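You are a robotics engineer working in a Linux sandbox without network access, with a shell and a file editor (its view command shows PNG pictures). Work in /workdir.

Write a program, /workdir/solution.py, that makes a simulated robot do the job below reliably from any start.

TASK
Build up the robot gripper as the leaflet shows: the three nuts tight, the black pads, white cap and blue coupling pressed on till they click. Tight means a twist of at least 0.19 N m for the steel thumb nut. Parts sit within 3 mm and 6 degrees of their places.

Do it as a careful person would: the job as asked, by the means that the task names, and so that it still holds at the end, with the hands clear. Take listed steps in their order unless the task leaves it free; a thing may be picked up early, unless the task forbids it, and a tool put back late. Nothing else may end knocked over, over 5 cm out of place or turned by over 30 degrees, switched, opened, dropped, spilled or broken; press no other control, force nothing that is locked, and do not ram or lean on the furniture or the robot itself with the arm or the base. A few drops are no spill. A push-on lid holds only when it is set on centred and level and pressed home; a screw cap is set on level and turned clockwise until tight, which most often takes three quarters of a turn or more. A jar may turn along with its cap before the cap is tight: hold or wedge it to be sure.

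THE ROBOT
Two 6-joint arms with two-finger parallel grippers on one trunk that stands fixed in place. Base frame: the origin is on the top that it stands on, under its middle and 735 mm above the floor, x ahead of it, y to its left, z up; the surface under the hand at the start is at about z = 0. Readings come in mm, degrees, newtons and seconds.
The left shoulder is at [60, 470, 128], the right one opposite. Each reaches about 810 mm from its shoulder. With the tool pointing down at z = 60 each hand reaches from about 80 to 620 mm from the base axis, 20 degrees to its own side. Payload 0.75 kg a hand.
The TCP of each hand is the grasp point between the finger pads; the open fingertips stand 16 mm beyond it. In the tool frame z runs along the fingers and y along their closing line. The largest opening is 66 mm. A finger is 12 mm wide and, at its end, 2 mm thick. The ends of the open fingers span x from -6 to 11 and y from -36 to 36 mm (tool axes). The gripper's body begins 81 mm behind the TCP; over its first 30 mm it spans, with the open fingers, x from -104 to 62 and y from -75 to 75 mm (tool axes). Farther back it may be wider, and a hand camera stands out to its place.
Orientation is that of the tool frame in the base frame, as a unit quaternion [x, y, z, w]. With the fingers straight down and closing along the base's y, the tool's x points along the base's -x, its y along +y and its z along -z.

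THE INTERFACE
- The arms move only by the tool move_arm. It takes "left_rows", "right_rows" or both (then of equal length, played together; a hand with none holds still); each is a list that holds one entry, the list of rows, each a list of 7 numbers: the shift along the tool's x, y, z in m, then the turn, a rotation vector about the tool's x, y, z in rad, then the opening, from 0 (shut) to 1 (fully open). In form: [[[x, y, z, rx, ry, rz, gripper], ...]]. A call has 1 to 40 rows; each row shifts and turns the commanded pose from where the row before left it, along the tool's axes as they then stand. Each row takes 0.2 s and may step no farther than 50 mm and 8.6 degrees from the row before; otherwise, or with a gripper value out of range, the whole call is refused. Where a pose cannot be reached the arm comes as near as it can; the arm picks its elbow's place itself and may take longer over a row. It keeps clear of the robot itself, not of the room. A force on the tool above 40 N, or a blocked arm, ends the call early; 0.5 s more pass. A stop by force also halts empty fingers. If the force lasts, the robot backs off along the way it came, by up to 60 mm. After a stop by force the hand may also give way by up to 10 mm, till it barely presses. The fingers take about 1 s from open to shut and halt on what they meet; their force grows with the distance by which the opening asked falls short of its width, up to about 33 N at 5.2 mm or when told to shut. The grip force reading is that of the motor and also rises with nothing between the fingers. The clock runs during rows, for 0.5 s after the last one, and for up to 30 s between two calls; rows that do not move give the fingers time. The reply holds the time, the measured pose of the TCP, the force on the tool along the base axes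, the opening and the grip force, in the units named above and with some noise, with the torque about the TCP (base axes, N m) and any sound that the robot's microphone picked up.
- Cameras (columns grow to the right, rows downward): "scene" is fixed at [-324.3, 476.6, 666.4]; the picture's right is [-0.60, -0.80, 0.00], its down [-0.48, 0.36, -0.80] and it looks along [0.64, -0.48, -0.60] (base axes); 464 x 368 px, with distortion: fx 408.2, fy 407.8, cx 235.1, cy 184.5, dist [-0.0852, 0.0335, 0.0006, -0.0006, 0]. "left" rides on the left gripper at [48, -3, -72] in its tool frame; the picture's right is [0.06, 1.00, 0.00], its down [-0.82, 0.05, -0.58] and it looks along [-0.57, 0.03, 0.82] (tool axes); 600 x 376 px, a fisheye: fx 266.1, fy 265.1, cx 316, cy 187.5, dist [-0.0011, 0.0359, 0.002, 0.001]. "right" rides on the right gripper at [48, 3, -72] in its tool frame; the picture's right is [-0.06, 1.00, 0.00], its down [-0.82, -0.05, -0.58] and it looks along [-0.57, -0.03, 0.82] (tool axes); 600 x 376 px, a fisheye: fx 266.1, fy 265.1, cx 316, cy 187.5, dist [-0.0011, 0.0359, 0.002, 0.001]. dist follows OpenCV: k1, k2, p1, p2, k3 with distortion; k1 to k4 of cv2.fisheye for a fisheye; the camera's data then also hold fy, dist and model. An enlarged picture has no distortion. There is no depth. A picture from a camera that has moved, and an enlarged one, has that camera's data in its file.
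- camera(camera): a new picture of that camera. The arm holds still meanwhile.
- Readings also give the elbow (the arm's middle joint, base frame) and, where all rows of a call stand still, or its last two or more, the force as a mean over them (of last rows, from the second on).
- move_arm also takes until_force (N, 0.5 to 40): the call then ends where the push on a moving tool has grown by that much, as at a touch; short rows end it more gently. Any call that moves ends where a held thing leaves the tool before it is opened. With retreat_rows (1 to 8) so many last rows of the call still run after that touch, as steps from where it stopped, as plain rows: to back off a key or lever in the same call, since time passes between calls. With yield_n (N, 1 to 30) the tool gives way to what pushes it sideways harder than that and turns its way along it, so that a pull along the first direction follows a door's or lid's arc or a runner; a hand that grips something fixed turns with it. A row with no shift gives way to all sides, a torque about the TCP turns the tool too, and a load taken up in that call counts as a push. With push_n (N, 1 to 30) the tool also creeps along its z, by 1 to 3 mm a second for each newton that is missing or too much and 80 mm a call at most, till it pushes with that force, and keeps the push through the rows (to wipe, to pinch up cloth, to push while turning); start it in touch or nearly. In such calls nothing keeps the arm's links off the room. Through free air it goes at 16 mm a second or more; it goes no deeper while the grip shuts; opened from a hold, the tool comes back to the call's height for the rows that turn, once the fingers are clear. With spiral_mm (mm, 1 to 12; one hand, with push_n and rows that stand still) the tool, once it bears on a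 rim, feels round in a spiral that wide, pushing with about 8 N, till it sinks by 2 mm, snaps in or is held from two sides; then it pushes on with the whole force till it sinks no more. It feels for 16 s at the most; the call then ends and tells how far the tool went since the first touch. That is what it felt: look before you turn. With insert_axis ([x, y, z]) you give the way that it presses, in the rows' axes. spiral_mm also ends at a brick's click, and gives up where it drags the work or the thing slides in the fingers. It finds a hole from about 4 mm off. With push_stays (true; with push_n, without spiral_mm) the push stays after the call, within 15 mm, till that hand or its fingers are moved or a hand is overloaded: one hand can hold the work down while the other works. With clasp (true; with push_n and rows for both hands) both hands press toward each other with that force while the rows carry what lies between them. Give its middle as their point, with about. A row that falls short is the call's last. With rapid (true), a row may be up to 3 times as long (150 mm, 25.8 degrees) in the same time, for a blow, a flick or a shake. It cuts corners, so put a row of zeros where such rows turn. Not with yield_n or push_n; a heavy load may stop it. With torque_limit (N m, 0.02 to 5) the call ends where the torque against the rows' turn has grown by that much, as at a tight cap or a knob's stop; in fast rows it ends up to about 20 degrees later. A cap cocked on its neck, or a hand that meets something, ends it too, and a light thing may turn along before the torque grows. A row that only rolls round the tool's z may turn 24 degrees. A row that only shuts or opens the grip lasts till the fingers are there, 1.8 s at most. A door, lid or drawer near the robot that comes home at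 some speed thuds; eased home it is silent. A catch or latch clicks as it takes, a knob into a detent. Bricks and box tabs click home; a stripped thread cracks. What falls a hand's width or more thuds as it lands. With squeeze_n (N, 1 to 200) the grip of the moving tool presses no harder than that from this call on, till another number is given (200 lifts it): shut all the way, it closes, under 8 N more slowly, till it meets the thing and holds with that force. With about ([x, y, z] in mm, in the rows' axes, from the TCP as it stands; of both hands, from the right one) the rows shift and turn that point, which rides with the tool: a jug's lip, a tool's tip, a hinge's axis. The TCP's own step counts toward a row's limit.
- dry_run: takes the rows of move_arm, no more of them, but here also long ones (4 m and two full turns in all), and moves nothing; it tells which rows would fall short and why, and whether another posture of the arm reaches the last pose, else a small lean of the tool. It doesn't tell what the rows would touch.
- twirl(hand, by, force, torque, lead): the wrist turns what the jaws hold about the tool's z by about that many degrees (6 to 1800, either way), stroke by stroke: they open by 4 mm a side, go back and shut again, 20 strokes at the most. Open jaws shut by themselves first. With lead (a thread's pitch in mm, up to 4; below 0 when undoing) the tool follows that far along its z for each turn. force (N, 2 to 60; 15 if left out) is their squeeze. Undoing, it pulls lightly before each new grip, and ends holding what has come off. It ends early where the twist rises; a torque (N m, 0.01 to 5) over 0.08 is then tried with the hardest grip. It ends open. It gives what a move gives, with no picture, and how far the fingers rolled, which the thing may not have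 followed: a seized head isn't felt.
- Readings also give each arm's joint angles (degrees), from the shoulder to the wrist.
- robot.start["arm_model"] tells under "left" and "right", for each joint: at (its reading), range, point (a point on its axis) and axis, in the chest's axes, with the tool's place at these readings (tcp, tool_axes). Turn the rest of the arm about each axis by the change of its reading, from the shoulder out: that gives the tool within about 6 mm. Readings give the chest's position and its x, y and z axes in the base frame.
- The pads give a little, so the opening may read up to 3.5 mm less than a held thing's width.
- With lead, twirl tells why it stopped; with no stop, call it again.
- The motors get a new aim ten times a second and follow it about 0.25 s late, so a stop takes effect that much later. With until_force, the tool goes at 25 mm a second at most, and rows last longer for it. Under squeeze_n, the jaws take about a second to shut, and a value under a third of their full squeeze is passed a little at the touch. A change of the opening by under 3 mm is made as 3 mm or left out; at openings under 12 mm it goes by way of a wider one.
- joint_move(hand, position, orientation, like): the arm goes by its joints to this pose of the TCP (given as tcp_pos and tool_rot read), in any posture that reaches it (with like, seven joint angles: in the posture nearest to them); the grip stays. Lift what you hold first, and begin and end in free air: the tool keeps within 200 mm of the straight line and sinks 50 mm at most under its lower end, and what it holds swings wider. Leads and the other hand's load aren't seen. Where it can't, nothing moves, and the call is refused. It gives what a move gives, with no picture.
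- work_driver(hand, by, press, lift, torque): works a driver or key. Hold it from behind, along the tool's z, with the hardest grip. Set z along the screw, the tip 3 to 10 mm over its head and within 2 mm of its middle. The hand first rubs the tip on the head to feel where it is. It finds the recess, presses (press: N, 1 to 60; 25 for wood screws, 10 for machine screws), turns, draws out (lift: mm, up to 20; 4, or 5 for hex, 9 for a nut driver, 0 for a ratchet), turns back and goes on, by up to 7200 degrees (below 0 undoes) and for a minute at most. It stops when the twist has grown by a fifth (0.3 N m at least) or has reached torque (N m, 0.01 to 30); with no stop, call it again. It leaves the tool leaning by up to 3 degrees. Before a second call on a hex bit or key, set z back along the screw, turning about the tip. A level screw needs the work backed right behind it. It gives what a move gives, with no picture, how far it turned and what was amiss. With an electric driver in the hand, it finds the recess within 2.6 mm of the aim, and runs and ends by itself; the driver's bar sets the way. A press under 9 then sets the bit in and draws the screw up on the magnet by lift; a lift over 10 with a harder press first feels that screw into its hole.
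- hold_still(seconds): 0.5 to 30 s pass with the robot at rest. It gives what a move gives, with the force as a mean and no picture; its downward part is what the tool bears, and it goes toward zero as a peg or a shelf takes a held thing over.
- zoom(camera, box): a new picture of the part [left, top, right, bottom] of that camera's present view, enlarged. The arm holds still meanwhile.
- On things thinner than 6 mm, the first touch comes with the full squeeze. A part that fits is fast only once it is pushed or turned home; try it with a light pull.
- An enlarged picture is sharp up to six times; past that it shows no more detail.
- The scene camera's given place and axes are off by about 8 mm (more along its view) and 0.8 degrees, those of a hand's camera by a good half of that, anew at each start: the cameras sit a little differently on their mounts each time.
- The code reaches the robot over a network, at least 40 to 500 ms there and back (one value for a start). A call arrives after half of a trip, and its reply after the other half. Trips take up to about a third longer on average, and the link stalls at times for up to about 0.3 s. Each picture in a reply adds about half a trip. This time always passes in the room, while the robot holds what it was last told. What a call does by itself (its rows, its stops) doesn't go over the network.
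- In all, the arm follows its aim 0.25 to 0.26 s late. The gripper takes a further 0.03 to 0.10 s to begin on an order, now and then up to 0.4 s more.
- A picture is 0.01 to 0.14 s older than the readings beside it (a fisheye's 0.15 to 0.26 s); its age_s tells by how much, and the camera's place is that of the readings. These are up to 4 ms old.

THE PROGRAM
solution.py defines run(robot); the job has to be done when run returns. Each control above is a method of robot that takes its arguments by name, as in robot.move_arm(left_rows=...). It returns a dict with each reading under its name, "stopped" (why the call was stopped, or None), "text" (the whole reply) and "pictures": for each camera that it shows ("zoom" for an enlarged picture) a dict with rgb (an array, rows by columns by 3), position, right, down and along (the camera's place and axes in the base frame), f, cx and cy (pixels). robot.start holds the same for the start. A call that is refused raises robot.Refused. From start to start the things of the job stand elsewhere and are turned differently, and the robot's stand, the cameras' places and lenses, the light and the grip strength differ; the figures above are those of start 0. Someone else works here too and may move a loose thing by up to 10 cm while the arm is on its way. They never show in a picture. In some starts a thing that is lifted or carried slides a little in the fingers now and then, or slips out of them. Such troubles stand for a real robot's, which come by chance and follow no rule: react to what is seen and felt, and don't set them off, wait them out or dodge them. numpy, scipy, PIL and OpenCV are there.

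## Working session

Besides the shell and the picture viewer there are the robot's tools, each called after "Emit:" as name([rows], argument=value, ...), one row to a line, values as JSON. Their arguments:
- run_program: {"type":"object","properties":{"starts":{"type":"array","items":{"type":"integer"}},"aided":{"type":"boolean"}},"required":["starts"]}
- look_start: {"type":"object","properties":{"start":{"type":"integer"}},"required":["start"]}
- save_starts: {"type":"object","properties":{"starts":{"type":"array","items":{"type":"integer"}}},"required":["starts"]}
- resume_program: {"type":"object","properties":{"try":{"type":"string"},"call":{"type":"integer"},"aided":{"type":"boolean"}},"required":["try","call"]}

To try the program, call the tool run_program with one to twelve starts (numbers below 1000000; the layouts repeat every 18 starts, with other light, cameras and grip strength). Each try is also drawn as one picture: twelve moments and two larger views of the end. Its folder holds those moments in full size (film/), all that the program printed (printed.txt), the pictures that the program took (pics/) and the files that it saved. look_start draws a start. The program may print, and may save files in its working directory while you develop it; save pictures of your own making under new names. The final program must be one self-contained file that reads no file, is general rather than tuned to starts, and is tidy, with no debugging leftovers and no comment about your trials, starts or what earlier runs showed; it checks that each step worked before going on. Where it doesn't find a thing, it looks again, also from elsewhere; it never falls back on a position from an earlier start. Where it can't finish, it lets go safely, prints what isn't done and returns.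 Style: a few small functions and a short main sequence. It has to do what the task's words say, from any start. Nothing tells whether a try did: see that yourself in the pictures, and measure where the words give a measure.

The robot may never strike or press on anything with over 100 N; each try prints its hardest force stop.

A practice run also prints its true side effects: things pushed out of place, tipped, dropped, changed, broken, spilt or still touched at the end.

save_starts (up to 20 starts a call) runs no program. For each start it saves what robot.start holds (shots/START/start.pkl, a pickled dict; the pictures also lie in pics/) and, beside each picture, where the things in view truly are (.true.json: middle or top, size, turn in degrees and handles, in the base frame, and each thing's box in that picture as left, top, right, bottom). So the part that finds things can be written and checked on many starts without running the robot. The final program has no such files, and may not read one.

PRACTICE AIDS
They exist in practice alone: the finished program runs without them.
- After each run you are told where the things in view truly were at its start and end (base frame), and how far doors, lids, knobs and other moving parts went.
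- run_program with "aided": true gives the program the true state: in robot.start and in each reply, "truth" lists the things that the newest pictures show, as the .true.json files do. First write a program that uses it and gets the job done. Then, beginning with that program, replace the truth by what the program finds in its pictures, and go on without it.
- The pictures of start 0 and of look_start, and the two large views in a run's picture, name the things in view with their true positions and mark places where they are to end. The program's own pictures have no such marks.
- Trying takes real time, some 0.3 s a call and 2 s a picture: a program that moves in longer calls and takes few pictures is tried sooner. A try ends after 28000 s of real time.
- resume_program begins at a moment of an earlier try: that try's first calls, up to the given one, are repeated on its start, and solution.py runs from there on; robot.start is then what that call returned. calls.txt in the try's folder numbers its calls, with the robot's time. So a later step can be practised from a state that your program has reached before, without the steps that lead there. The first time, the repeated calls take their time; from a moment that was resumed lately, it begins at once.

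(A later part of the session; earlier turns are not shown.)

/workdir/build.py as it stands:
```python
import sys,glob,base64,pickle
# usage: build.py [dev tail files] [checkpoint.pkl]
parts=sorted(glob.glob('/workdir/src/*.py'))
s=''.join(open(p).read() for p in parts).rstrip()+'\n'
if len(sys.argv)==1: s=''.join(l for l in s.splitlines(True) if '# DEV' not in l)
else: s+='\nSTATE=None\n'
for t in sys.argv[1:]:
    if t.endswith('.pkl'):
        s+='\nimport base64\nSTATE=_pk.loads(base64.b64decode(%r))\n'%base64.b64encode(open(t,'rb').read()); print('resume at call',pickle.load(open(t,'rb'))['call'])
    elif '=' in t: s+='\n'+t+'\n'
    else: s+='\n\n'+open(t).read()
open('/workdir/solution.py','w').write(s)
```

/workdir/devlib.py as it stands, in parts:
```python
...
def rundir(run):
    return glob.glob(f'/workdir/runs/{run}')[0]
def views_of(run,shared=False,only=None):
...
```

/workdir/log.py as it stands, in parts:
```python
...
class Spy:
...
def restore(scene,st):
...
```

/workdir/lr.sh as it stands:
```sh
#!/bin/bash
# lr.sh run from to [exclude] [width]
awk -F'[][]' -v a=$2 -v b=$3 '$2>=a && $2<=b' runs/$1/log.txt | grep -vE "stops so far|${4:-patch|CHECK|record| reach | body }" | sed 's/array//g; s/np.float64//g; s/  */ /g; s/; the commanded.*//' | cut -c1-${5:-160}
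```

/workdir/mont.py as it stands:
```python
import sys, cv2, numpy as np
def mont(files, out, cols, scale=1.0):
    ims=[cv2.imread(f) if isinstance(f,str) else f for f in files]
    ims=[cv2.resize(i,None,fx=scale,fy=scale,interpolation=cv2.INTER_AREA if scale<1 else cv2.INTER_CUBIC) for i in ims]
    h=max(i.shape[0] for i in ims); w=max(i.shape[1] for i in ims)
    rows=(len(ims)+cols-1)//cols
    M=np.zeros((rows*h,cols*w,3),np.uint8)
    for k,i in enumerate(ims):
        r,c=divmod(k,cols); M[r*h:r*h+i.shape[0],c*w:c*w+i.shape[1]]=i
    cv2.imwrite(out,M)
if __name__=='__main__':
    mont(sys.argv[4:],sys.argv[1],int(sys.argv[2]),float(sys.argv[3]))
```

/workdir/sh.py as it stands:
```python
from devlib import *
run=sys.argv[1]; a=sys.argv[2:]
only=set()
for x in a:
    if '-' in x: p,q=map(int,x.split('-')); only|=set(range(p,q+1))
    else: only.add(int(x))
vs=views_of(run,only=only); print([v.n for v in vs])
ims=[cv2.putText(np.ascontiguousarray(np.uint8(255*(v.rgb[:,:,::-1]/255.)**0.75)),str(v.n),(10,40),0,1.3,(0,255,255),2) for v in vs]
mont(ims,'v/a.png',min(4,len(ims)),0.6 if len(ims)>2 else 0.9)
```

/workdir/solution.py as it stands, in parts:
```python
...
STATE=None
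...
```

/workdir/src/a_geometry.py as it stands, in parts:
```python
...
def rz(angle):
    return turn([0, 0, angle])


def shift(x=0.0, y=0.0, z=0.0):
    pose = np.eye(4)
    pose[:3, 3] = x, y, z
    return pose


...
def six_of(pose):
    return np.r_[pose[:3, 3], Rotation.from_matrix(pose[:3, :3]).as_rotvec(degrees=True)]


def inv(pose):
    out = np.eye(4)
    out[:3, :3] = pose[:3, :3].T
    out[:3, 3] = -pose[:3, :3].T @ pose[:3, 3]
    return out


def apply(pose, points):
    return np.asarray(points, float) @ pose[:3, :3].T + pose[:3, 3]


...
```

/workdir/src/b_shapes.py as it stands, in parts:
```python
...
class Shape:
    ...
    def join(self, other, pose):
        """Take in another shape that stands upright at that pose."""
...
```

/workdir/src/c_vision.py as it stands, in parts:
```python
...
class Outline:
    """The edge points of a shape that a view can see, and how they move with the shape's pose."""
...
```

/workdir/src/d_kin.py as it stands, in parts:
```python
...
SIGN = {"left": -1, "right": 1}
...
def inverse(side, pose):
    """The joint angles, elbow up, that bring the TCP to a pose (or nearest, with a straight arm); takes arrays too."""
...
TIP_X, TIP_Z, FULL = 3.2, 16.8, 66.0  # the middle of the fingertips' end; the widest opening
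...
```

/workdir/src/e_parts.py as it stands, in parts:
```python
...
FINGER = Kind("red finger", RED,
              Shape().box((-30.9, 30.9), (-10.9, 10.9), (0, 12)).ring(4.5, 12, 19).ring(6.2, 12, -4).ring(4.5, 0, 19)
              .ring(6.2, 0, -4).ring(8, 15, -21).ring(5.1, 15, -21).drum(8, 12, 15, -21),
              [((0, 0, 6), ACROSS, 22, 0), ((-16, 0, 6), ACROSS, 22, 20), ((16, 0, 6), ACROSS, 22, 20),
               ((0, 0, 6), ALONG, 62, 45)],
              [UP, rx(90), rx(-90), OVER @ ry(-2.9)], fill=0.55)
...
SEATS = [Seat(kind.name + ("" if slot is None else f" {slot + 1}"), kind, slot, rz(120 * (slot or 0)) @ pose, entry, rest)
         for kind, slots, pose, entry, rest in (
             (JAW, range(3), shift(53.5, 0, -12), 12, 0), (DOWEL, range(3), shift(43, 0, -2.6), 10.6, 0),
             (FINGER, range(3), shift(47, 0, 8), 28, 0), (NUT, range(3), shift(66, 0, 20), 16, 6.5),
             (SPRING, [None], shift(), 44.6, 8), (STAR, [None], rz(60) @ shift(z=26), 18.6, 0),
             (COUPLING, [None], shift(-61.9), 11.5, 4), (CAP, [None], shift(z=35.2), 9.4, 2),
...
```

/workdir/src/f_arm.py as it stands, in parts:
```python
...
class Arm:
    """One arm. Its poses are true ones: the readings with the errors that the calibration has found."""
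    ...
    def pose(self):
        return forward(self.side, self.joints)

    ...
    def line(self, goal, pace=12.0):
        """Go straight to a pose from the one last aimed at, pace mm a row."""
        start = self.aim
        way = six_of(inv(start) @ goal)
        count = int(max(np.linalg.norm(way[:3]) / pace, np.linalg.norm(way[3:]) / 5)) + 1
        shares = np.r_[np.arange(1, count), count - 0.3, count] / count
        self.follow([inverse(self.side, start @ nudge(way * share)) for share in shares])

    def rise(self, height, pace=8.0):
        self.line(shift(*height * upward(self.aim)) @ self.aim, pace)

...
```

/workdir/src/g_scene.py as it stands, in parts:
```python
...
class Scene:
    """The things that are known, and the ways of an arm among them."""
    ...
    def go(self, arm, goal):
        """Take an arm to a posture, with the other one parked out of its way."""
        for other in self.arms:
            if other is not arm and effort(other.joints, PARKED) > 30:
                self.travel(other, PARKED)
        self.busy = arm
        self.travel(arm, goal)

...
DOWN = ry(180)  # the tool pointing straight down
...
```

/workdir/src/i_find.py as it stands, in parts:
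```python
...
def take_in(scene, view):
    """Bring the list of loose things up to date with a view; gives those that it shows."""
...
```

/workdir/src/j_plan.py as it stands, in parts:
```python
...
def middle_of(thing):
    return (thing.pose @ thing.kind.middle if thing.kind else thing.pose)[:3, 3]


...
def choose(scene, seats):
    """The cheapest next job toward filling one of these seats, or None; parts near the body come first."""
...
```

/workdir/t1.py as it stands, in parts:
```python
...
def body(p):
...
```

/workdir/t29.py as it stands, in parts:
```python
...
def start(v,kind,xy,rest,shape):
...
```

```bash
cd /workdir && ./lr.sh 028_start16 320 335 "CHECK" 170 | head -40; grep 'red finger' runs/028_start16/log.txt | grep patch | awk -F'[][]' '$2>335' | cut -c1-120 | head -30; python3 sh.py 028_start16 324-340
```

```text
[320] lower 5.0 [ 0.26 0.13 4.79 -0.3 -0.13] [1.0, 2.1, 3.4] False
[321] lower -1.5 [ 0.26 0.04 -0.59 -0.15 -0.12] [2.4, 2.9, 9.7] False
[324] body [ 0.13 0.22 -0.77 0.1 0.14 0.18] 0.8
[324] inspect [ 0.43 -0.62 -0.02 0.37 -0.04 -0.38] 0.85 0.65 21
[324] record base jaw 1 [-0.37 -0.42 -0. -0. -0. -1.56] 0.88
[324] record brass dowel 1 [ 0.18 -0.78 -0. -0. -0. -0.35] 0.0
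[324] record red finger 1 [ 0.32 -1.16 -0.01 0. -0. -0.02] 0.85
[324] == red finger red finger 3 right 74 [ 275.84 -121.3 6.98]
[326] patch 326 [ 274. -119.] 1782 red finger 0.88 1.0 ((0.84), 0.61, 1.0)
[326] seen 1.0 [ 275.51 -119.89 6.43] right cost 87 g47 w22 take 24 tilt 31 open 12 put 16 tilt 31 open 12
[328] reach [1.09 1.04 0.11] 0.65
[329] closer 0.25 [-14.34 13.49 -1.83 -2.34 0.01 -3.96] z 7.8
[329] MISHAP the part does not show under the fingers
[333] patch 333 [140. 4.] 706 black pad 0.73 0.57 ((0.82), 0.33, 0.94)
[333] patch 333 [ 208. -117.] 541 red finger 0.78 0.51 ((0.87), 0.58, 1.0)
[333] patch 333 [ 99. -172.] 333 spring 0.72 1.0 ((0.8), 0.93, 1.0)
[333] patch 333 [ 90. -258.] 444 thumb nut 0.7 1.0 ((0.57), 1.03, 1.0)
[333] patch 333 [135. -13.] 39 black pad 0.6 0.83 ((0.81), 0.32, 1.0)
[377]    patch 369 [ 200. -115.] 2373 red finger 0.81 0.63 (np.float64(0.96), 0.61, 1.0)
[377]    patch 373 [165. -90.] 66 red finger 0.74 0.18 (np.float64(0.63), 0.74, 1.0)
[377]    patch 375 [ 189. -109.] 1704 red finger 0.83 1.0 (np.float64(0.8), 0.6, 1.0)
[423]    patch 415 [ 199. -115.] 2414 red finger 0.81 0.64 (np.float64(0.97), 0.61, 1.0)
[423]    patch 421 [ 190. -109.] 1710 red finger 0.82 1.0 (np.float64(0.8), 0.6, 1.0)
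[469]    patch 461 [ 216. -120.] 578 red finger 0.84 0.22 (np.float64(0.95), 0.59, 1.0)
[469]    patch 463 [ 172. -104.] 805 red finger 0.83 0.49 (np.float64(0.65), 0.53, 1.0)
[469]    patch 465 [ 189. -108.] 1452 red finger 0.81 1.0 (np.float64(0.8), 0.63, 1.0)
[469]    patch 467 [ 178. -100.] 803 red finger 0.87 0.53 (np.float64(0.56), 0.98, 1.0)
[515]    patch 507 [ 201. -119.] 1523 red finger 0.77 0.5 (np.float64(0.95), 0.49, 1.0)
[515]    patch 509 [ 195. -122.] 328 red finger 0.93 0.2 (np.float64(0.87), 0.46, 1.0)
[515]    patch 513 [ 190. -109.] 1677 red finger 0.84 1.0 (np.float64(0.81), 0.59, 1.0)
[561]    patch 553 [ 196. -115.] 2767 red finger 0.8 0.67 (np.float64(0.99), 0.52, 1.0)
[561]    patch 559 [ 189. -109.] 1731 red finger 0.85 1.0 (np.float64(0.82), 0.6, 1.0)
[607]    patch 599 [ 213. -119.] 930 red finger 0.83 0.31 (np.float64(0.96), 0.6, 1.0)
[607]    patch 601 [ 170. -104.] 692 red finger 0.82 0.42 (np.float64(0.58), 0.54, 1.0)
[607]    patch 603 [ 188. -108.] 1458 red finger 0.81 1.0 (np.float64(0.82), 0.62, 1.0)
[607]    patch 605 [ 179. -101.] 932 red finger 0.88 0.6 (np.float64(0.6), 0.96, 1.0)
[653]    patch 626 [167. -91.] 264 red finger 0.75 0.24 (np.float64(0.64), 0.58, 1.0)
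[653]    patch 645 [ 197. -117.] 2334 red finger 0.81 0.65 (np.float64(0.96), 0.52, 1.0)
[653]    patch 647 [ 203. -119.] 548 red finger 0.87 0.33 (np.float64(0.88), 0.46, 1.0)
[653]    patch 649 [ 179. -107.] 816 red finger 0.83 0.77 (np.float64(0.63), 0.58, 1.0)
[653]    patch 651 [ 190. -109.] 1681 red finger 0.85 1.0 (np.float64(0.81), 0.62, 1.0)
[699]    patch 672 [165. -92.] 271 red finger 0.71 0.25 (np.float64(0.63), 0.63, 1.0)
[699]    patch 691 [ 194. -116.] 2373 red finger 0.81 0.58 (np.float64(0.94), 0.48, 1.0)
[699]    patch 697 [ 189. -109.] 1751 red finger 0.84 1.0 (np.float64(0.83), 0.6, 1.0)
[745]    patch 737 [ 208. -117.] 1545 red finger 0.84 0.45 (np.float64(0.98), 0.65, 1.0)
[745]    patch 739 [ 166. -102.] 427 red finger 0.81 0.37 (np.float64(0.58), 0.52, 1.0)
[745]    patch 741 [ 187. -108.] 1384 red finger 0.84 0.93 (np.float64(0.78), 0.62, 1.0)
[745]    patch 743 [ 180. -102.] 978 red finger 0.86 0.65 (np.float64(0.62), 0.98, 1.0)
[324, 326, 329, 333, 336, 338, 340]
```

View /workdir/v/a.png

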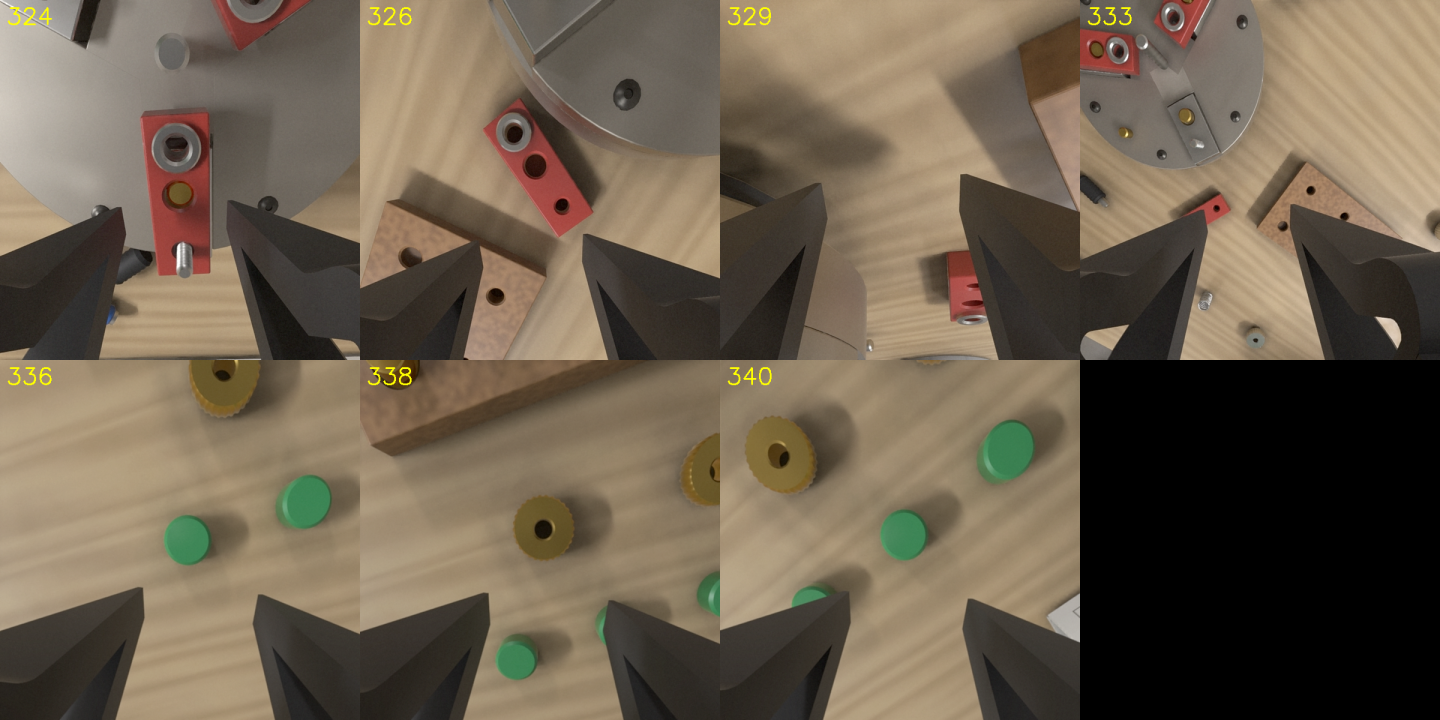

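```bash
cd /workdir && ./lr.sh 028_start16 334 423 "CHECK" 120 | head -90
```

```text
[338] patch 338 [360. 431.] 778 brass dowel 0.29 None ((0.75), 0.42, 0.18)
[340] patch 340 [361. 430.] 1265 brass dowel 0.27 None ((1.0), 0.55, 0.3)
[342] patch 342 [361. 511.] 773 brass dowel 0.29 None ((0.75), 0.46, 0.19)
[344] patch 344 [360. 510.] 1257 brass dowel 0.3 None ((1.0), 0.97, 0.29)
[377] patch 346 [445. -85.] 762 blue coupling 0.62 0.66 ((0.79), 0.79, 1.0)
[377] patch 346 [407. -62.] 855 black pad 0.73 1.0 ((0.87), 0.39, 1.0)
[377] patch 348 [140. 6.] 1225 black pad 0.71 0.94 ((0.88), 0.36, 1.0)
[377] patch 350 [50. 8.] 93 thumb nut 0.35 None ((0.54), 0.77, 0.53)
[377] patch 350 [139. 8.] 484 black pad 0.68 1.0 ((0.82), 0.33, 1.0)
[377] patch 352 [ 79. 298.] 2445 yellow star 0.88 1.0 ((1.0), 1.8, 1.0)
[377] patch 354 [ 94. 320.] 368 yellow star 0.87 0.18 ((0.87), 0.99, 1.0)
[377] patch 358 [360. 510.] 1380 brass dowel 0.27 None ((0.99), 0.98, 0.36)
[377] patch 358 [361. 430.] 920 brass dowel 0.37 None ((0.92), 0.59, 0.33)
[377] patch 360 [359. 512.] 966 brass dowel 0.38 None ((1.0), 0.77, 0.39)
[377] patch 360 [356. 436.] 394 brass dowel 0.37 None ((0.87), 1.39, 0.61)
[377] patch 363 [ 167. -512.] 83 thumb nut 0.4 None ((0.36), 0.47, 1.0)
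[377] patch 363 [ 293. -389.] 303 white cap 0.83 1.0 ((0.97), 1.78, 1.0)
[377] patch 365 [ 416. -322.] 708 black pad 0.65 1.0 ((0.82), 0.39, 1.0)
[377] patch 365 [ 344. -339.] 288 thumb nut 0.87 0.71 ((0.54), 0.95, 1.0)
[377] patch 367 [444. -95.] 416 blue coupling 0.79 0.32 ((0.95), 0.84, 1.0)
[377] patch 367 [ 457. -248.] 613 thumb nut 0.81 1.0 ((0.87), 1.06, 1.0)
[377] patch 367 [ 415. -320.] 461 black pad 0.74 0.86 ((0.8), 0.39, 1.0)
[377] patch 367 [ 340. -344.] 437 thumb nut 0.78 1.0 ((0.71), 1.1, 1.0)
[377] patch 369 [ 200. -115.] 2373 red finger 0.81 0.63 ((0.96), 0.61, 1.0)
[377] patch 369 [ 342. -344.] 455 thumb nut 0.83 1.0 ((0.74), 1.25, 1.0)
[377] patch 369 [ 414. -321.] 417 black pad 0.78 0.63 ((0.8), 0.4, 1.0)
[377] patch 371 [ 93. -256.] 543 thumb nut 0.83 1.0 ((0.84), 0.95, 1.0)
[377] patch 371 [ 101. -169.] 249 spring 0.79 0.93 ((0.78), 1.14, 1.0)
[377] patch 373 [ 31. -37.] 320 base jaw 0.28 None ((0.32), 0.99, 0.69)
[377] patch 373 [139. 7.] 821 black pad 0.66 1.0 ((0.83), 0.36, 1.0)
[377] patch 373 [165. -90.] 66 red finger 0.74 0.18 ((0.63), 0.74, 1.0)
[377] patch 373 [ 102. -173.] 208 spring 0.68 1.0 ((0.65), 0.84, 1.0)
[377] patch 375 [139. 6.] 1033 black pad 0.63 1.0 ((0.82), 0.35, 1.0)
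[377] patch 375 [403. -58.] 945 black pad 0.73 0.59 ((0.89), 0.53, 1.0)
[377] patch 375 [ 189. -109.] 1704 red finger 0.83 1.0 ((0.8), 0.6, 1.0)
[377] patch 377 [444. -86.] 606 blue coupling 0.68 1.0 ((0.8), 0.85, 1.0)
[377] patch 377 [406. -60.] 668 black pad 0.61 1.0 ((0.86), 0.46, 1.0)
[382] patch 382 [360. 430.] 756 brass dowel 0.27 None ((0.93), 0.33, 0.21)
[384] patch 384 [360. 430.] 1253 brass dowel 0.25 None ((1.0), 0.48, 0.29)
[386] patch 386 [361. 511.] 755 brass dowel 0.29 None ((0.65), 0.63, 0.17)
[388] patch 388 [360. 510.] 1238 brass dowel 0.28 None ((0.98), 0.95, 0.29)
[423] patch 392 [444. -86.] 776 blue coupling 0.64 0.68 ((0.79), 0.79, 1.0)
[423] patch 392 [406. -62.] 837 black pad 0.73 1.0 ((0.87), 0.39, 1.0)
[423] patch 394 [140. 7.] 1193 black pad 0.73 1.0 ((0.88), 0.34, 1.0)
[423] patch 396 [41. 22.] 148 spring 0.25 None ((0.28), 0.82, 0.24)
[423] patch 396 [139. 10.] 483 black pad 0.67 1.0 ((0.83), 0.33, 1.0)
[423] patch 398 [ 79. 297.] 2420 yellow star 0.88 1.0 ((0.99), 1.81, 1.0)
[423] patch 400 [ 94. 320.] 367 yellow star 0.87 0.18 ((0.89), 1.04, 1.0)
[423] patch 404 [360. 509.] 1389 brass dowel 0.33 None ((1.0), 0.98, 0.36)
[423] patch 404 [361. 430.] 916 brass dowel 0.37 None ((0.93), 0.62, 0.33)
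[423] patch 406 [359. 511.] 960 brass dowel 0.36 None ((1.0), 0.77, 0.38)
[423] patch 406 [356. 435.] 399 brass dowel 0.35 None ((0.74), 0.83, 0.37)
[423] patch 409 [ 167. -513.] 62 white cap 0.4 None ((0.7), 0.55, 0.9)
[423] patch 409 [ 292. -389.] 306 white cap 0.83 1.0 ((0.97), 1.77, 1.0)
[423] patch 411 [ 416. -322.] 705 black pad 0.67 1.0 ((0.82), 0.39, 1.0)
[423] patch 411 [ 345. -338.] 242 thumb nut 0.87 0.68 ((0.53), 0.98, 1.0)
[423] patch 413 [445. -95.] 401 blue coupling 0.78 0.3 ((0.95), 0.84, 1.0)
[423] patch 413 [ 457. -248.] 613 thumb nut 0.8 1.0 ((0.86), 1.05, 1.0)
[423] patch 413 [ 416. -320.] 472 black pad 0.71 0.93 ((0.8), 0.39, 1.0)
[423] patch 413 [ 340. -344.] 436 thumb nut 0.78 1.0 ((0.71), 1.09, 1.0)
[423] patch 415 [ 199. -115.] 2414 red finger 0.81 0.64 ((0.97), 0.61, 1.0)
[423] patch 415 [ 342. -344.] 452 thumb nut 0.82 1.0 ((0.73), 1.25, 1.0)
[423] patch 415 [ 414. -320.] 409 black pad 0.77 0.62 ((0.79), 0.39, 1.0)
[423] patch 417 [ 93. -256.] 549 thumb nut 0.83 1.0 ((0.84), 0.95, 1.0)
[423] patch 417 [ 102. -169.] 291 spring 0.79 1.0 ((0.83), 1.08, 1.0)
[423] patch 419 [ 26. -39.] 412 base jaw 0.26 None ((0.32), 1.02, 0.67)
[423] patch 419 [139. 6.] 806 black pad 0.67 1.0 ((0.82), 0.35, 1.0)
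[423] patch 419 [ 103. -174.] 186 spring 0.68 1.0 ((0.62), 0.87, 1.0)
[423] patch 421 [140. 6.] 1032 black pad 0.64 1.0 ((0.82), 0.35, 1.0)
[423] patch 421 [404. -58.] 940 black pad 0.75 0.6 ((0.88), 0.54, 1.0)
[423] patch 421 [340. -86.] 39 thumb nut 0.4 None ((0.93), 1.16, 0.5)
[423] patch 421 [ 190. -109.] 1710 red finger 0.82 1.0 ((0.8), 0.6, 1.0)
[423] patch 423 [445. -86.] 606 blue coupling 0.68 1.0 ((0.82), 0.88, 1.0)
[423] patch 423 [406. -60.] 677 black pad 0.6 1.0 ((0.86), 0.45, 1.0)
```

```bash
cd /workdir && cat > t34.py <<'E'
from devlib import *
exec(open('log.py').read().split('def restore')[1].join(['def restore','']).split('UNTIL=99')[0])
_N=[0]
def load(run,tag):
    st=pickle.load(open(rundir(run)+f'/ck_{tag}.pkl','rb'))
    arms=[Arm.__new__(Arm) for s in SIGN]
    for a,s in zip(arms,SIGN): a.side=s; a.width=66
    scene=Scene(arms); more=restore(scene,st)
    for a in arms: a.read=a.aimed-a.errors[:6]
    return scene
if __name__=='__main__':
    scene=load('028_start16',8)
    def show(): print([(t.kind and t.kind.name,middle_of(t).round(),round(t.score,2),t.pose[2,2].round(1)) for t in scene.things if t.loose and np.hypot(*(middle_of(t)[:2]-[200,-110]))<90])
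    show()
    scene.things=[t for t in scene.things if t.kind is not FINGER]
    say=lambda *a:0
    import builtins
    for v in views_of('028_start16',only={333,369,373,375,377}):
        take_in(scene,v); print(v.n); show()
    seats=[s for s in SEATS if s.kind is FINGER and s.name not in scene.built]
    print(choose(scene,seats))
E
python3 t34.py 2>&1 | cut -c1-400
```

```text
[('red finger', array([ 276., -121.,    7.]), np.float64(0.88), np.float64(1.0))]
   patch 333 [140.   4.] 706 black pad 0.73 0.57 (np.float64(0.82), 0.33, 0.94)
   patch 333 [ 208. -117.] 541 red finger 0.78 0.51 (np.float64(0.87), 0.58, 1.0)
   patch 333 [  99. -172.] 333 spring 0.72 1.0 (np.float64(0.8), 0.93, 1.0)
   patch 333 [  90. -258.] 444 thumb nut 0.7 1.0 (np.float64(0.57), 1.03, 1.0)
   patch 333 [135. -13.] 39 black pad 0.6 0.83 (np.float64(0.81), 0.32, 1.0)
333
[('red finger', array([ 190., -109.,    7.]), np.float64(0.48), np.float64(-1.0))]
   patch 369 [ 200. -115.] 2373 red finger 0.81 0.63 (np.float64(0.96), 0.61, 1.0)
   patch 369 [ 342. -344.] 455 thumb nut 0.83 1.0 (np.float64(0.74), 1.25, 1.0)
   patch 369 [ 414. -321.] 417 black pad 0.78 0.63 (np.float64(0.8), 0.4, 1.0)
369
[('red finger', array([ 188., -110.,    6.]), np.float64(0.59), np.float64(-1.0))]
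   patch 373 [ 31. -37.] 320 base jaw 0.28 None (np.float64(0.32), 0.99, 0.69)
   patch 373 [139.   7.] 821 black pad 0.66 1.0 (np.float64(0.83), 0.36, 1.0)
   patch 373 [165. -90.] 66 red finger 0.74 0.18 (np.float64(0.63), 0.74, 1.0)
   patch 373 [ 102. -173.] 208 spring 0.68 1.0 (np.float64(0.65), 0.84, 1.0)
373
[('red finger', array([ 188., -110.,    6.]), np.float64(0.59), np.float64(-1.0))]
   patch 375 [139.   6.] 1033 black pad 0.63 1.0 (np.float64(0.82), 0.35, 1.0)
   patch 375 [403. -58.] 945 black pad 0.73 0.59 (np.float64(0.88), 0.53, 1.0)
   patch 375 [ 189. -109.] 1704 red finger 0.83 1.0 (np.float64(0.8), 0.6, 1.0)
375
[('red finger', array([ 189., -108.,    6.]), np.float64(0.83), np.float64(-1.0))]
   patch 377 [444. -86.] 606 blue coupling 0.68 1.0 (np.float64(0.8), 0.85, 1.0)
   patch 377 [406. -60.] 668 black pad 0.61 1.0 (np.float64(0.86), 0.46, 1.0)
377
[('red finger', array([ 189., -108.,    6.]), np.float64(0.83), np.float64(-1.0))]
None
```

```bash
cd /workdir && ./lr.sh 028_start2 770 800 "CHECK|patch" 190; cat t33.py; sed -n 776,800p runs/028_start2/calls.txt | cut -c1-150; python3 sh.py 028_start2 776-800
```

```text
[772] twist [0. 0. 0.06 0.15 0.08 0.1 0.11 0.18 0.17 0.21 0.2 0.22 0.22 0.26 0.29 0.32] 2.6 24.3
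[776] body [ 0.75 -0. -0.9 -0.01 0.1 -0.79] 0.88
[776] inspect [-0.26 0.53 1.07 -0.07 -0.07 -0. ] 0.92 0.82 21
[776] record base jaw 3 [ 0.3 -0.46 0. 0. -0. 1.57] 0.82
[776] record brass dowel 3 [ 0.48 -0.13 -0. -0. 0. 0.59] 0.0
[776] record red finger 3 [ 0.67 -0.01 0.01 -0.01 0. -0.09] 0.92
[776] record thumb nut 3 [ 0.25 -0.32 0.01 -0. -0. -0.14] 0.92
[776] == spring spring right 61 [367.44 -22.33 12.41]
[779] seen 0.93 [366.28 -24.26 12.26] right cost 67 g0 w15 take 52 tilt 16 open 8 put 15 tilt 16 open 8
[782] reach [15.78 -6.54 8.22] 2.46
[783] reach [15.89 -8.53 6.41] 2.79
[784] closer 0.79 [ 2.53 -0.59 2.01 -0.07 -0.13 0.01] z -3.1
[785] reach [14.05 -9.94 -2.49] 1.86
[786] reach [ 13.62 -10.44 -2.04] 2.28
[787] reach [ 13.67 -10.29 -2.08] 1.98
[788] reach [ 13.63 -10.28 -1.76] 2.0
[789] reach [ 13.65 -10.26 -1.79] 1.85
[790] reach [ 13.3 -10.07 1.54] 1.63
[794] MISHAP the fingers have not got round the part
[798] == spring spring right 74 [366.28 -24.26 12.26]
[800] seen 1.04 [367.54 -23.71 12.22] right cost 62 g0 w15 take 45 tilt 16 open 8 put 17 tilt 16 open 8
from devlib import *
st=pickle.load(open(rundir('028_start2')+'/ck_12.pkl','rb'))
sc=Scene([]); sc.body=Thing(BODY,st['body']); sc.built=st['built']; assemble(sc); sc.things=[sc.body]
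for v in views_of('028_start2',only={784,814}):
    T=v.tool; print(T[:3].round(2), v.width, 'room',sc.room_for(T,v.width))
    for name,p in dict(post=[0,0,44.6],nut=[66,0,35],nutrim=[78.8,0,35],nutlow=[78.8,0,20],fin=[78,10.9,20],fin2=[78,-10.9,20],rim=[79.5,13,0],nut2=[-33,57,35],nut3=[-33,-57,35]).items():
        print('  ',name,apply(inv(T)@sc.body.pose,p))
    pts,needs=skin(round(v.width)); g=sc.gaps(apply(T,pts))-needs
    for k in np.argsort(g)[:4]: print('   skin',pts[k],round(g[k],1))
776 1641.9 s zoom
777 1655.3 s move_arm
778 1656.1 s joint_move
779 1656.1 s zoom
780 1668.3 s move_arm
781 1669.1 s move_arm
782 1671.1 s move_arm
783 1673.2 s move_arm
784 1673.3 s zoom
785 1676.1 s move_arm
786 1678.3 s move_arm
787 1680.5 s move_arm
788 1682.7 s move_arm
789 1684.9 s move_arm
790 1687.0 s move_arm
791 1688.6 s move_arm
792 1689.6 s move_arm
793 1690.6 s move_arm
794 1691.5 s move_arm
795 1692.3 s move_arm
796 1693.9 s move_arm
797 1697.8 s move_arm
798 1697.9 s zoom
799 1711.4 s move_arm
800 1711.5 s zoom
[776, 779, 784, 798, 800]
```

View /workdir/v/a.png

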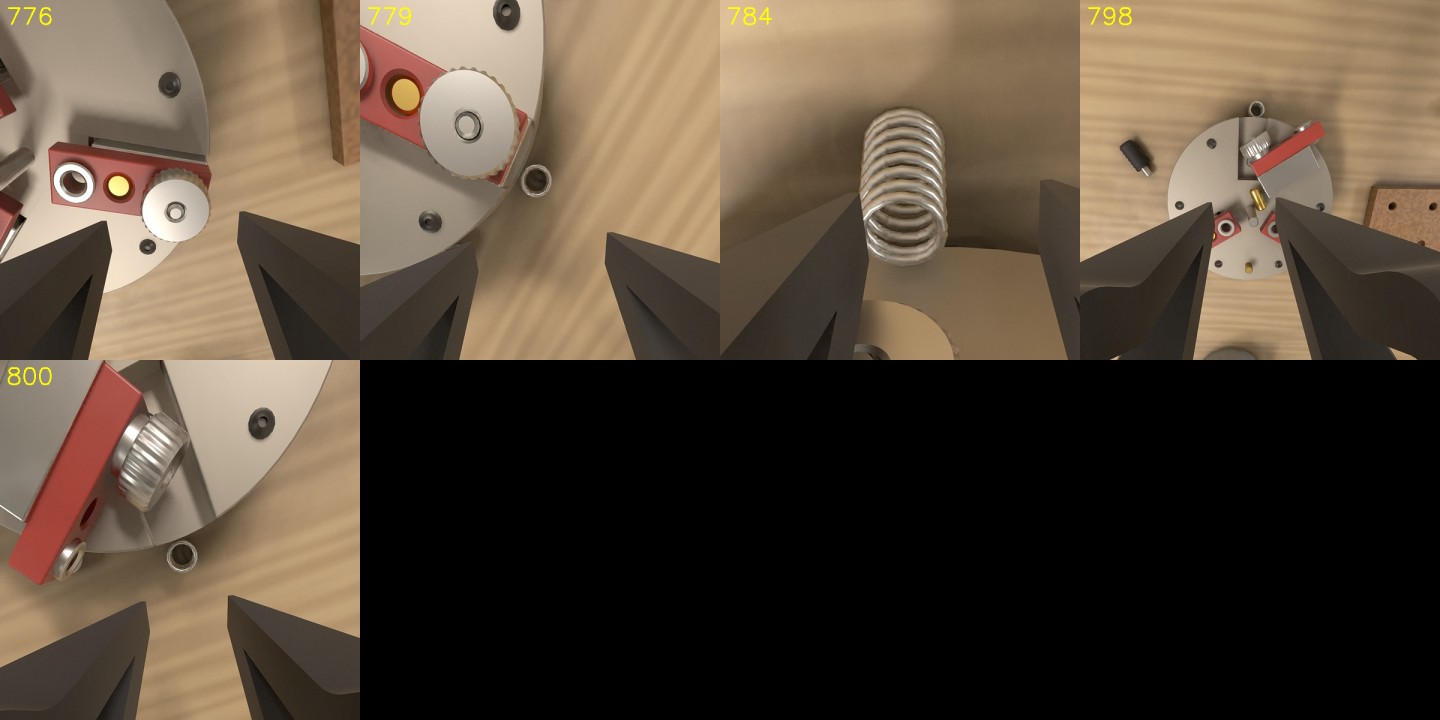

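```bash
cd /workdir && python3 t33.py; cat x7.py | head -40; grep -n "joints allow" -r runs/*/printed.txt | head -3; ls runs | tr '\n' ' '; ls runs/028_start2/film | head -20
```

```text
[[  0.96  -0.04  -0.26 382.34]
 [ -0.04  -1.     0.01 -32.57]
 [ -0.26  -0.    -0.97  52.28]] 23.5 room 13.001787017428214
   post [-112.63   -9.5   -20.84]
   nut [-46.48 -13.13 -28.56]
   nutrim [-34.13 -13.84 -31.86]
   nutlow [-30.26 -13.79 -17.36]
   fin [-31.61 -24.63 -16.96]
   fin2 [-30.46  -2.86 -17.35]
   rim [-25.11 -26.73   2.01]
   nut2 [-144.99  -64.54   -2.06]
   nut3 [-138.98   49.28   -4.08]
   skin [-10.15 -14.55 -13.2 ] 13.0
   skin [ -8.56 -14.04  -7.2 ] 13.0
   skin [ -7.24 -13.62  -2.2 ] 13.0
   skin [ -5.91 -13.19   2.8 ] 13.4
[[  0.96  -0.    -0.28 366.84]
 [  0.    -1.     0.   -23.81]
 [ -0.28  -0.    -0.96  47.25]] 23.2 room 1.2701190602936765
   post [-98.97  -5.14 -28.28]
   nut [-32.87  -5.95 -37.1 ]
   nutrim [-20.56  -6.12 -40.61]
   nutlow [-16.45  -6.07 -26.18]
   fin [-17.35 -16.96 -25.89]
   fin2 [-17.09   4.84 -26.03]
   rim [-10.45 -19.02  -7.05]
   nut2 [-128.74  -61.68   -9.65]
   nut3 [-127.42   52.31  -10.38]
   skin [ -5.91 -17.7    2.8 ] 1.3
   skin [ -2.2 -11.5  16.8] 1.4
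   skin [ -3.   -11.76  13.8 ] 1.4
   skin [ -3.79 -12.01  10.8 ] 1.4
def run(robot):
    robot=Spy(robot)
    arms=[Arm(robot,s) for s in SIGN]; arm=arms[1]
    def rep(tag): say(tag, six_of(inv(arm.aim)@arm.pose), 'q', arm.read, 't', arm.reply['t'], arm.reply['right_moment'])
    scene=Scene(arms)
    scene.travel(arms[0],PARKED)
    goal=shift(340,-60,200)@rz(10)@DOWN
    scene.travel(arm,inverse('right',shift(z=26)@goal))
    arm.reach(goal); rep('reach')
    def resync():
        r=robot.joint_move(hand=arm.side,position=arm.command[:3,3].tolist(),orientation=Rotation.from_matrix(arm.command[:3,:3]).as_quat().tolist(),like=np.insert(arm.read,2,0).tolist())
        say(r['text'][-400:]); arm.note(r)
    resync(); rep('null')
    arm.reach(goal,tries=1); rep('reach')
    arm.note(robot.move_arm(right_rows=[[[0.006,0.004,-0.005,0.02,0.02,0.03,1.0]]])); rep('desync')
    arm.reach(goal,tries=1); rep('reach desynced')
    arm.lead=lead if False else arm.lead
    resync(); rep('resync')
    arm.reach(goal,tries=1); rep('reach')
    arm.reach(goal); rep('reach')
    for rnd in range(2):
        for a in (80,158,80,0,-80,-158,-80,0):
            arm.roll(a); say('roll',a,(arm.pose-goal)[:3,3],arm.read,arm.reply['right_moment'])
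    # a torque stop in free air
    arm.reach(goal); rep('reach')
    before=arm.command.copy()
    for lim in (0.02,):
        r=robot.move_arm(right_rows=[[[0,0,0,0,0,0.4,1.0]]*5],torque_limit=lim); arm.note(r); say(r['stopped']); say((arm.pose-goal)[:3,3],arm.read)
    r=robot.move_arm(right_rows=[[[0,0,0,0,0,0,1.0]]*5]); arm.note(r); say((arm.pose-goal)[:3,3],arm.read)
    r=robot.move_arm(right_rows=[[[0,0,-0.005,0,0,0,1.0]]*5],until_force=0.5); arm.note(r); say(r['stopped']); say((arm.pose-goal)[:3,3],arm.read)
    r=robot.move_arm(right_rows=[[[0,0,0,0,0,0,1.0]]*5]); arm.note(r); say((arm.pose-goal)[:3,3],arm.read)
    r=robot.move_arm(right_rows=[[[0,0.005,0,0,0,0,1.0]]*5],until_force=0.5); arm.note(r); say(r['stopped']); say((arm.pose-goal)[:3,3],arm.read)
    r=robot.move_arm(right_rows=[[[0,0,0,0,0,0,1.0]]*5]); arm.note(r); say((arm.pose-goal)[:3,3],arm.read)
    arm.command=forward('right',arm.read); resync(); say((arm.pose-goal)[:3,3],arm.read)
runs/003_start0/printed.txt:21:left joints allow a turn about the tool's z of: [220.0, -120.0]
runs/015_start0/printed.txt:18:left joints allow a turn about the tool's z of: [180.0, -160.0]
runs/015_start0/printed.txt:38:right joints allow a turn about the tool's z of: [170.0, -170.0]
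002_start1 003_start0 004_start0 005_start0 006_start0 007_start0 007_start1 007_start3 008_start0 009_start0 009_start1 010_start1 011_start0 012_start0 012_start5 013_start11 013_start13 013_start16 013_start2 013_start4 013_start7 013_start8 014_start0 015_start0 016_start0 017_start0 018_start0 019_start0 020_start0 021_start0 022_start0 022_start13 022_start4 022_start7 023_start4 024_start4 025_start4 026_start0 026_start1 026_start11 026_start13 026_start2 026_start3 027_start0 028_start0 028_start1 028_start11 028_start13 028_start16 028_start2 028_start4 028_start5 028_start6 028_start7 028_start8 028_start9 00_0s.png
01_56s.png
02_146s.png
03_275s.png
04_432s.png
05_681s.png
06_1054s.png
07_1297s.png
08_1605s.png
09_1982s.png
10_2711s.png
11_3120s.png
```

```bash
cd /workdir && cat > x8.py <<'E'
def run(robot):
    robot=Spy(robot)
    scene=Scene([Arm(robot,s) for s in SIGN]); restore(scene,STATE); arm=scene.arms[1]
    post=apply(scene.body.pose,[0,0,44.6])
    def probe(depth,width,start,direction):
        base=shift(*post)@rz(60)@DOWN@shift(z=depth-TIP_Z)
        tool=base@shift(-start[0],-start[1])
        arm.opening=width
        scene.go(arm,inverse(arm.side,shift(z=55)@tool))
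        arm.line(tool,6)
        d=np.r_[direction,0]
        for k in range(22):
            try: arm.line(tool@shift(*(-3*(k+1)*d)),3)
            except Mishap as m: print(m); break
            lag=six_of(inv(arm.aim)@arm.pose)[:3]
            if lag@d>5: break
        print('depth',depth,'w',round(arm.width),'dir',direction,'post at',apply(inv(arm.pose),post),'lag',lag,arm.reply['right_force'])
        arm.line(tool,6); arm.rise(55)
    for depth in (12,26,40):
        for y in (0,-8,-16,-24,16):
            probe(depth,23.5,(-50,y),(1,0))
        probe(depth,23.5,(50,-16),(-1,0))
        probe(depth,23.5,(50,16),(-1,0))
        probe(depth,23.5,(3,-55),(0,1))
        probe(depth,23.5,(3,55),(0,-1))
E
python3 build.py log.py x8.py runs/028_start2/ck_0.pkl
```

```text
resume at call 69
```

Emit:
resume_program(try="028_start2", call=69)

```text
start 2: the program crashed; ended at 801 s after 477 calls; force stops 1, the hardest at 42 N; side effects: none; picture: runs/029_start2/film.png
truly, at the start (base frame, mm): base jaw middle [117.0, -180.0, 24.0], turned 150.0 degrees; brass dowel middle [175.0, -256.0, 11.0], turned 19.0 degrees; gripper finger middle [399.0, 49.0, 8.0], turned -106.0 degrees; base jaw middle [155.0, -19.0, 24.0], turned -124.0 degrees; brass dowel middle [323.0, -151.0, 11.0], turned 109.0 degrees; gripper finger middle [171.0, -109.0, 8.0], turned 179.0 degrees; base jaw middle [165.0, 225.0, 24.0], turned 161.0 degrees; brass dowel middle [404.0, -359.0, 11.0], turned 76.0 degrees; gripper finger middle [480.0, 293.0, 8.0], turned -109.0 degrees; ejector spring middle [373.0, -25.0, 13.0], turned -98.0 degrees; ejector star middle [364.0, 242.0, 4.0], turned 131.0 degrees; steel thumb nut middle [369.0, -303.0, 8.0], turned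 -85.0 degrees; grip pad middle [324.0, 99.0, 8.0], turned -146.0 degrees; steel thumb nut middle [438.0, -268.0, 8.0], turned 176.0 degrees; grip pad middle [381.0, -238.0, 8.0], turned 89.0 degrees; steel thumb nut middle [328.0, -384.0, 8.0], turned 148.0 degrees
truly, at the end (base frame, mm): base jaw middle [117.0, -180.0, 24.0], turned 150.0 degrees; brass dowel middle [175.0, -256.0, 11.0], turned 19.0 degrees; gripper finger middle [399.0, 49.0, 8.0], turned -106.0 degrees; base jaw middle [155.0, -19.0, 24.0], turned -124.0 degrees; brass dowel middle [323.0, -151.0, 11.0], turned 109.0 degrees; gripper finger middle [171.0, -109.0, 8.0], turned 179.0 degrees; base jaw middle [165.0, 225.0, 24.0], turned 161.0 degrees; brass dowel middle [404.0, -359.0, 11.0], turned 76.0 degrees; gripper finger middle [480.0, 293.0, 8.0], turned -109.0 degrees; ejector spring middle [373.0, -25.0, 13.0], turned -98.0 degrees; ejector star middle [364.0, 242.0, 4.0], turned 131.0 degrees; steel thumb nut middle [369.0, -303.0, 8.0], turned -85.0 degrees; grip pad middle [324.0, 99.0, 8.0], turned -146.0 degrees; steel thumb nut middle [438.0, -268.0, 8.0], turned 176.0 degrees; grip pad middle [381.0, -238.0, 8.0], turned 89.0 degrees; steel thumb nut middle [328.0, -384.0, 8.0], turned 148.0 degrees
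 dir (0, -1) post at [ 0.58 21.63  5.25] lag [ 2.57 -5.58 -0.66] [-3.5, -9.0, -2.5]
depth 26 w 23 dir (1, 0) post at [12.68  0.45 -7.71] lag [ 3.29 -0.49 -1.55] [-5.1, -9.4, -1.9]
depth 26 w 23 dir (1, 0) post at [13.88 -7.06 -7.61] lag [ 2.13 -0.96 -1.57] [-4.1, -8.3, -1.5]
depth 26 w 24 dir (1, 0) post at [-15.02 -14.82  -8.93] lag [ 6.95 -0.97 -0.51] [-9.6, -18.8, 2.1]
depth 26 w 24 dir (1, 0) post at [-15.22 -22.52  -8.36] lag [ 6.89 -1.17 -1.09] [-10.6, -20.2, 2.3]
depth 26 w 23 dir (1, 0) post at [-14.55  18.11  -7.88] lag [ 6.53 -2.19 -1.46] [-8.9, -14.9, 0.9]
depth 26 w 23 dir (-1, 0) post at [ 17.23 -14.7  -12.5 ] lag [-6.22 -1.19  3.17] [8.9, 17.6, -1.1]
depth 26 w 23 dir (-1, 0) post at [ 17.24  18.11 -10.24] lag [-6.08 -2.34  0.87] [9.0, 16.2, -2.7]
depth 26 w 23 dir (0, 1) post at [  2.84 -25.46  -7.92] lag [ 0.46  6.53 -1.4 ] [2.6, 10.4, -1.6]
depth 26 w 23 dir (0, -1) post at [ 1.98 26.6  -8.83] lag [ 1.38 -7.62 -0.36] [-1.8, -8.0, -2.9]
depth 40 w 23 dir (1, 0) post at [ 14.88   2.72 -22.2 ] lag [ 1.2  -2.99 -0.98] [-4.0, -9.6, -1.6]
depth 40 w 23 dir (1, 0) post at [ 14.23  -4.47 -22.76] lag [ 1.78 -3.54 -0.43] [-4.9, -8.8, -1.9]
depth 40 w 23 dir (1, 0) post at [-20.06 -14.07 -23.7 ] lag [ 6.18 -1.76  0.29] [-7.4, -14.4, 0.2]
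depth 40 w 23 dir (1, 0) post at [-20.72 -21.05 -23.96] lag [ 6.74 -2.68  0.49] [-7.8, -14.3, 1.6]
depth 40 w 23 dir (1, 0) post at [-20.75  18.51 -25.11] lag [ 6.77 -2.78  1.69] [-8.3, -14.8, 1.5]
depth 40 w 23 dir (-1, 0) post at [ 19.38 -13.28 -27.19] lag [-5.48 -2.64  3.89] [8.5, 18.2, 3.3]
Traceback (most recent call last):
  File "solution.py", line 1824, in run
    probe(depth,23.5,(50,-16),(-1,0))
    ~~~~~^^^^^^^^^^^^^^^^^^^^^^^^^^^^
  File "solution.py", line 1820, in probe
    arm.line(tool,6); arm.rise(55)
    ~~~~~~~~^^^^^^^^
  File "solution.py", line 691, in line
    self.follow([inverse(self.side, start @ nudge(way * share)) for share in shares])
    ~~~~~~~~~~~^^^^^^^^^^^^^^^^^^^^^^^^^^^^^^^^^^^^^^^^^^^^^^^^^^^^^^^^^^^^^^^^^^^^^^
  File "solution.py", line 678, in follow
    raise Mishap(self.reply["stopped"])
<run_path>.Mishap: stopped in row 7 (right hand): the force on the tool passed its limit at 42 N (the readings are from after the stop); the commanded pose is now the measured one
```

```bash
cd /workdir && cat > t35.py <<'E'
from t34 import *
scene=load('028_start2',12)
ims=[]
for v in views_of('028_start2',only={779,784,814}):
    im=np.ascontiguousarray(np.uint8(255*(v.rgb[:,:,::-1]/255.)**0.75))
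    o=Outline(v,scene.body.shape,scene.body.pose)
    for p in o.pixels: cv2.circle(im,tuple(np.int32(p)),2,(0,255,0),-1)
    ims.append(im); print(v.read, v.tool[:3,3])
mont(ims,'v/a.png',3,0.9)
E
python3 t35.py; ./lr.sh 028_start2 800 822 "CHECK|patch" 150
```

```text
[ 46.14  33.63  65.16  17.1   76.81 102.18] [380.46 -47.38 104.71]
[  47.72   52.28   41.21   14.93   95.52 -130.78] [382.34 -32.57  52.28]
[  49.37   52.66   41.62   15.5    95.52 -131.65] [366.84 -23.81  47.25]
[800] seen 1.04 [367.54 -23.71 12.22] right cost 62 g0 w15 take 45 tilt 16 open 8 put 17 tilt 16 open 8
[802] reach [-2.82 0.88 12.72] 1.28
[803] reach [ 2.7 1.37 -10.2 ] 1.03
[804] closer 0.0 [ 0. -0. -0. 0. 0. -0.] z -0.5
[804] MISHAP the part does not show under the fingers
[808] == spring spring right 101 [367.48 -23.25 12.44]
[810] seen 0.94 [366.62 -24.01 12.44] right cost 104 g0 w15 take 89 tilt 16 open 8 put 15 tilt 16 open 8
[812] reach [0.3 1.98 4.42] 0.38
[813] reach [-0.22 0.06 -1.07] 0.17
[814] closer 0.85 [ 0.83 0. 1.43 0.01 -0.12 -0. ] z -1.9
[815] reach [-0.85 -1.78 -4.29] 0.39
[816] reach [ 1.14 -0.22 0.31] 0.32
[817] reach [-0.55 0.65 2.43] 0.12
[818] reach [0.21 1.43 0.69] 0.33
[819] reach [0.78 0.93 1.92] 0.44
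[820] reach [-0.09 -1.97 -1.46] 0.42
```

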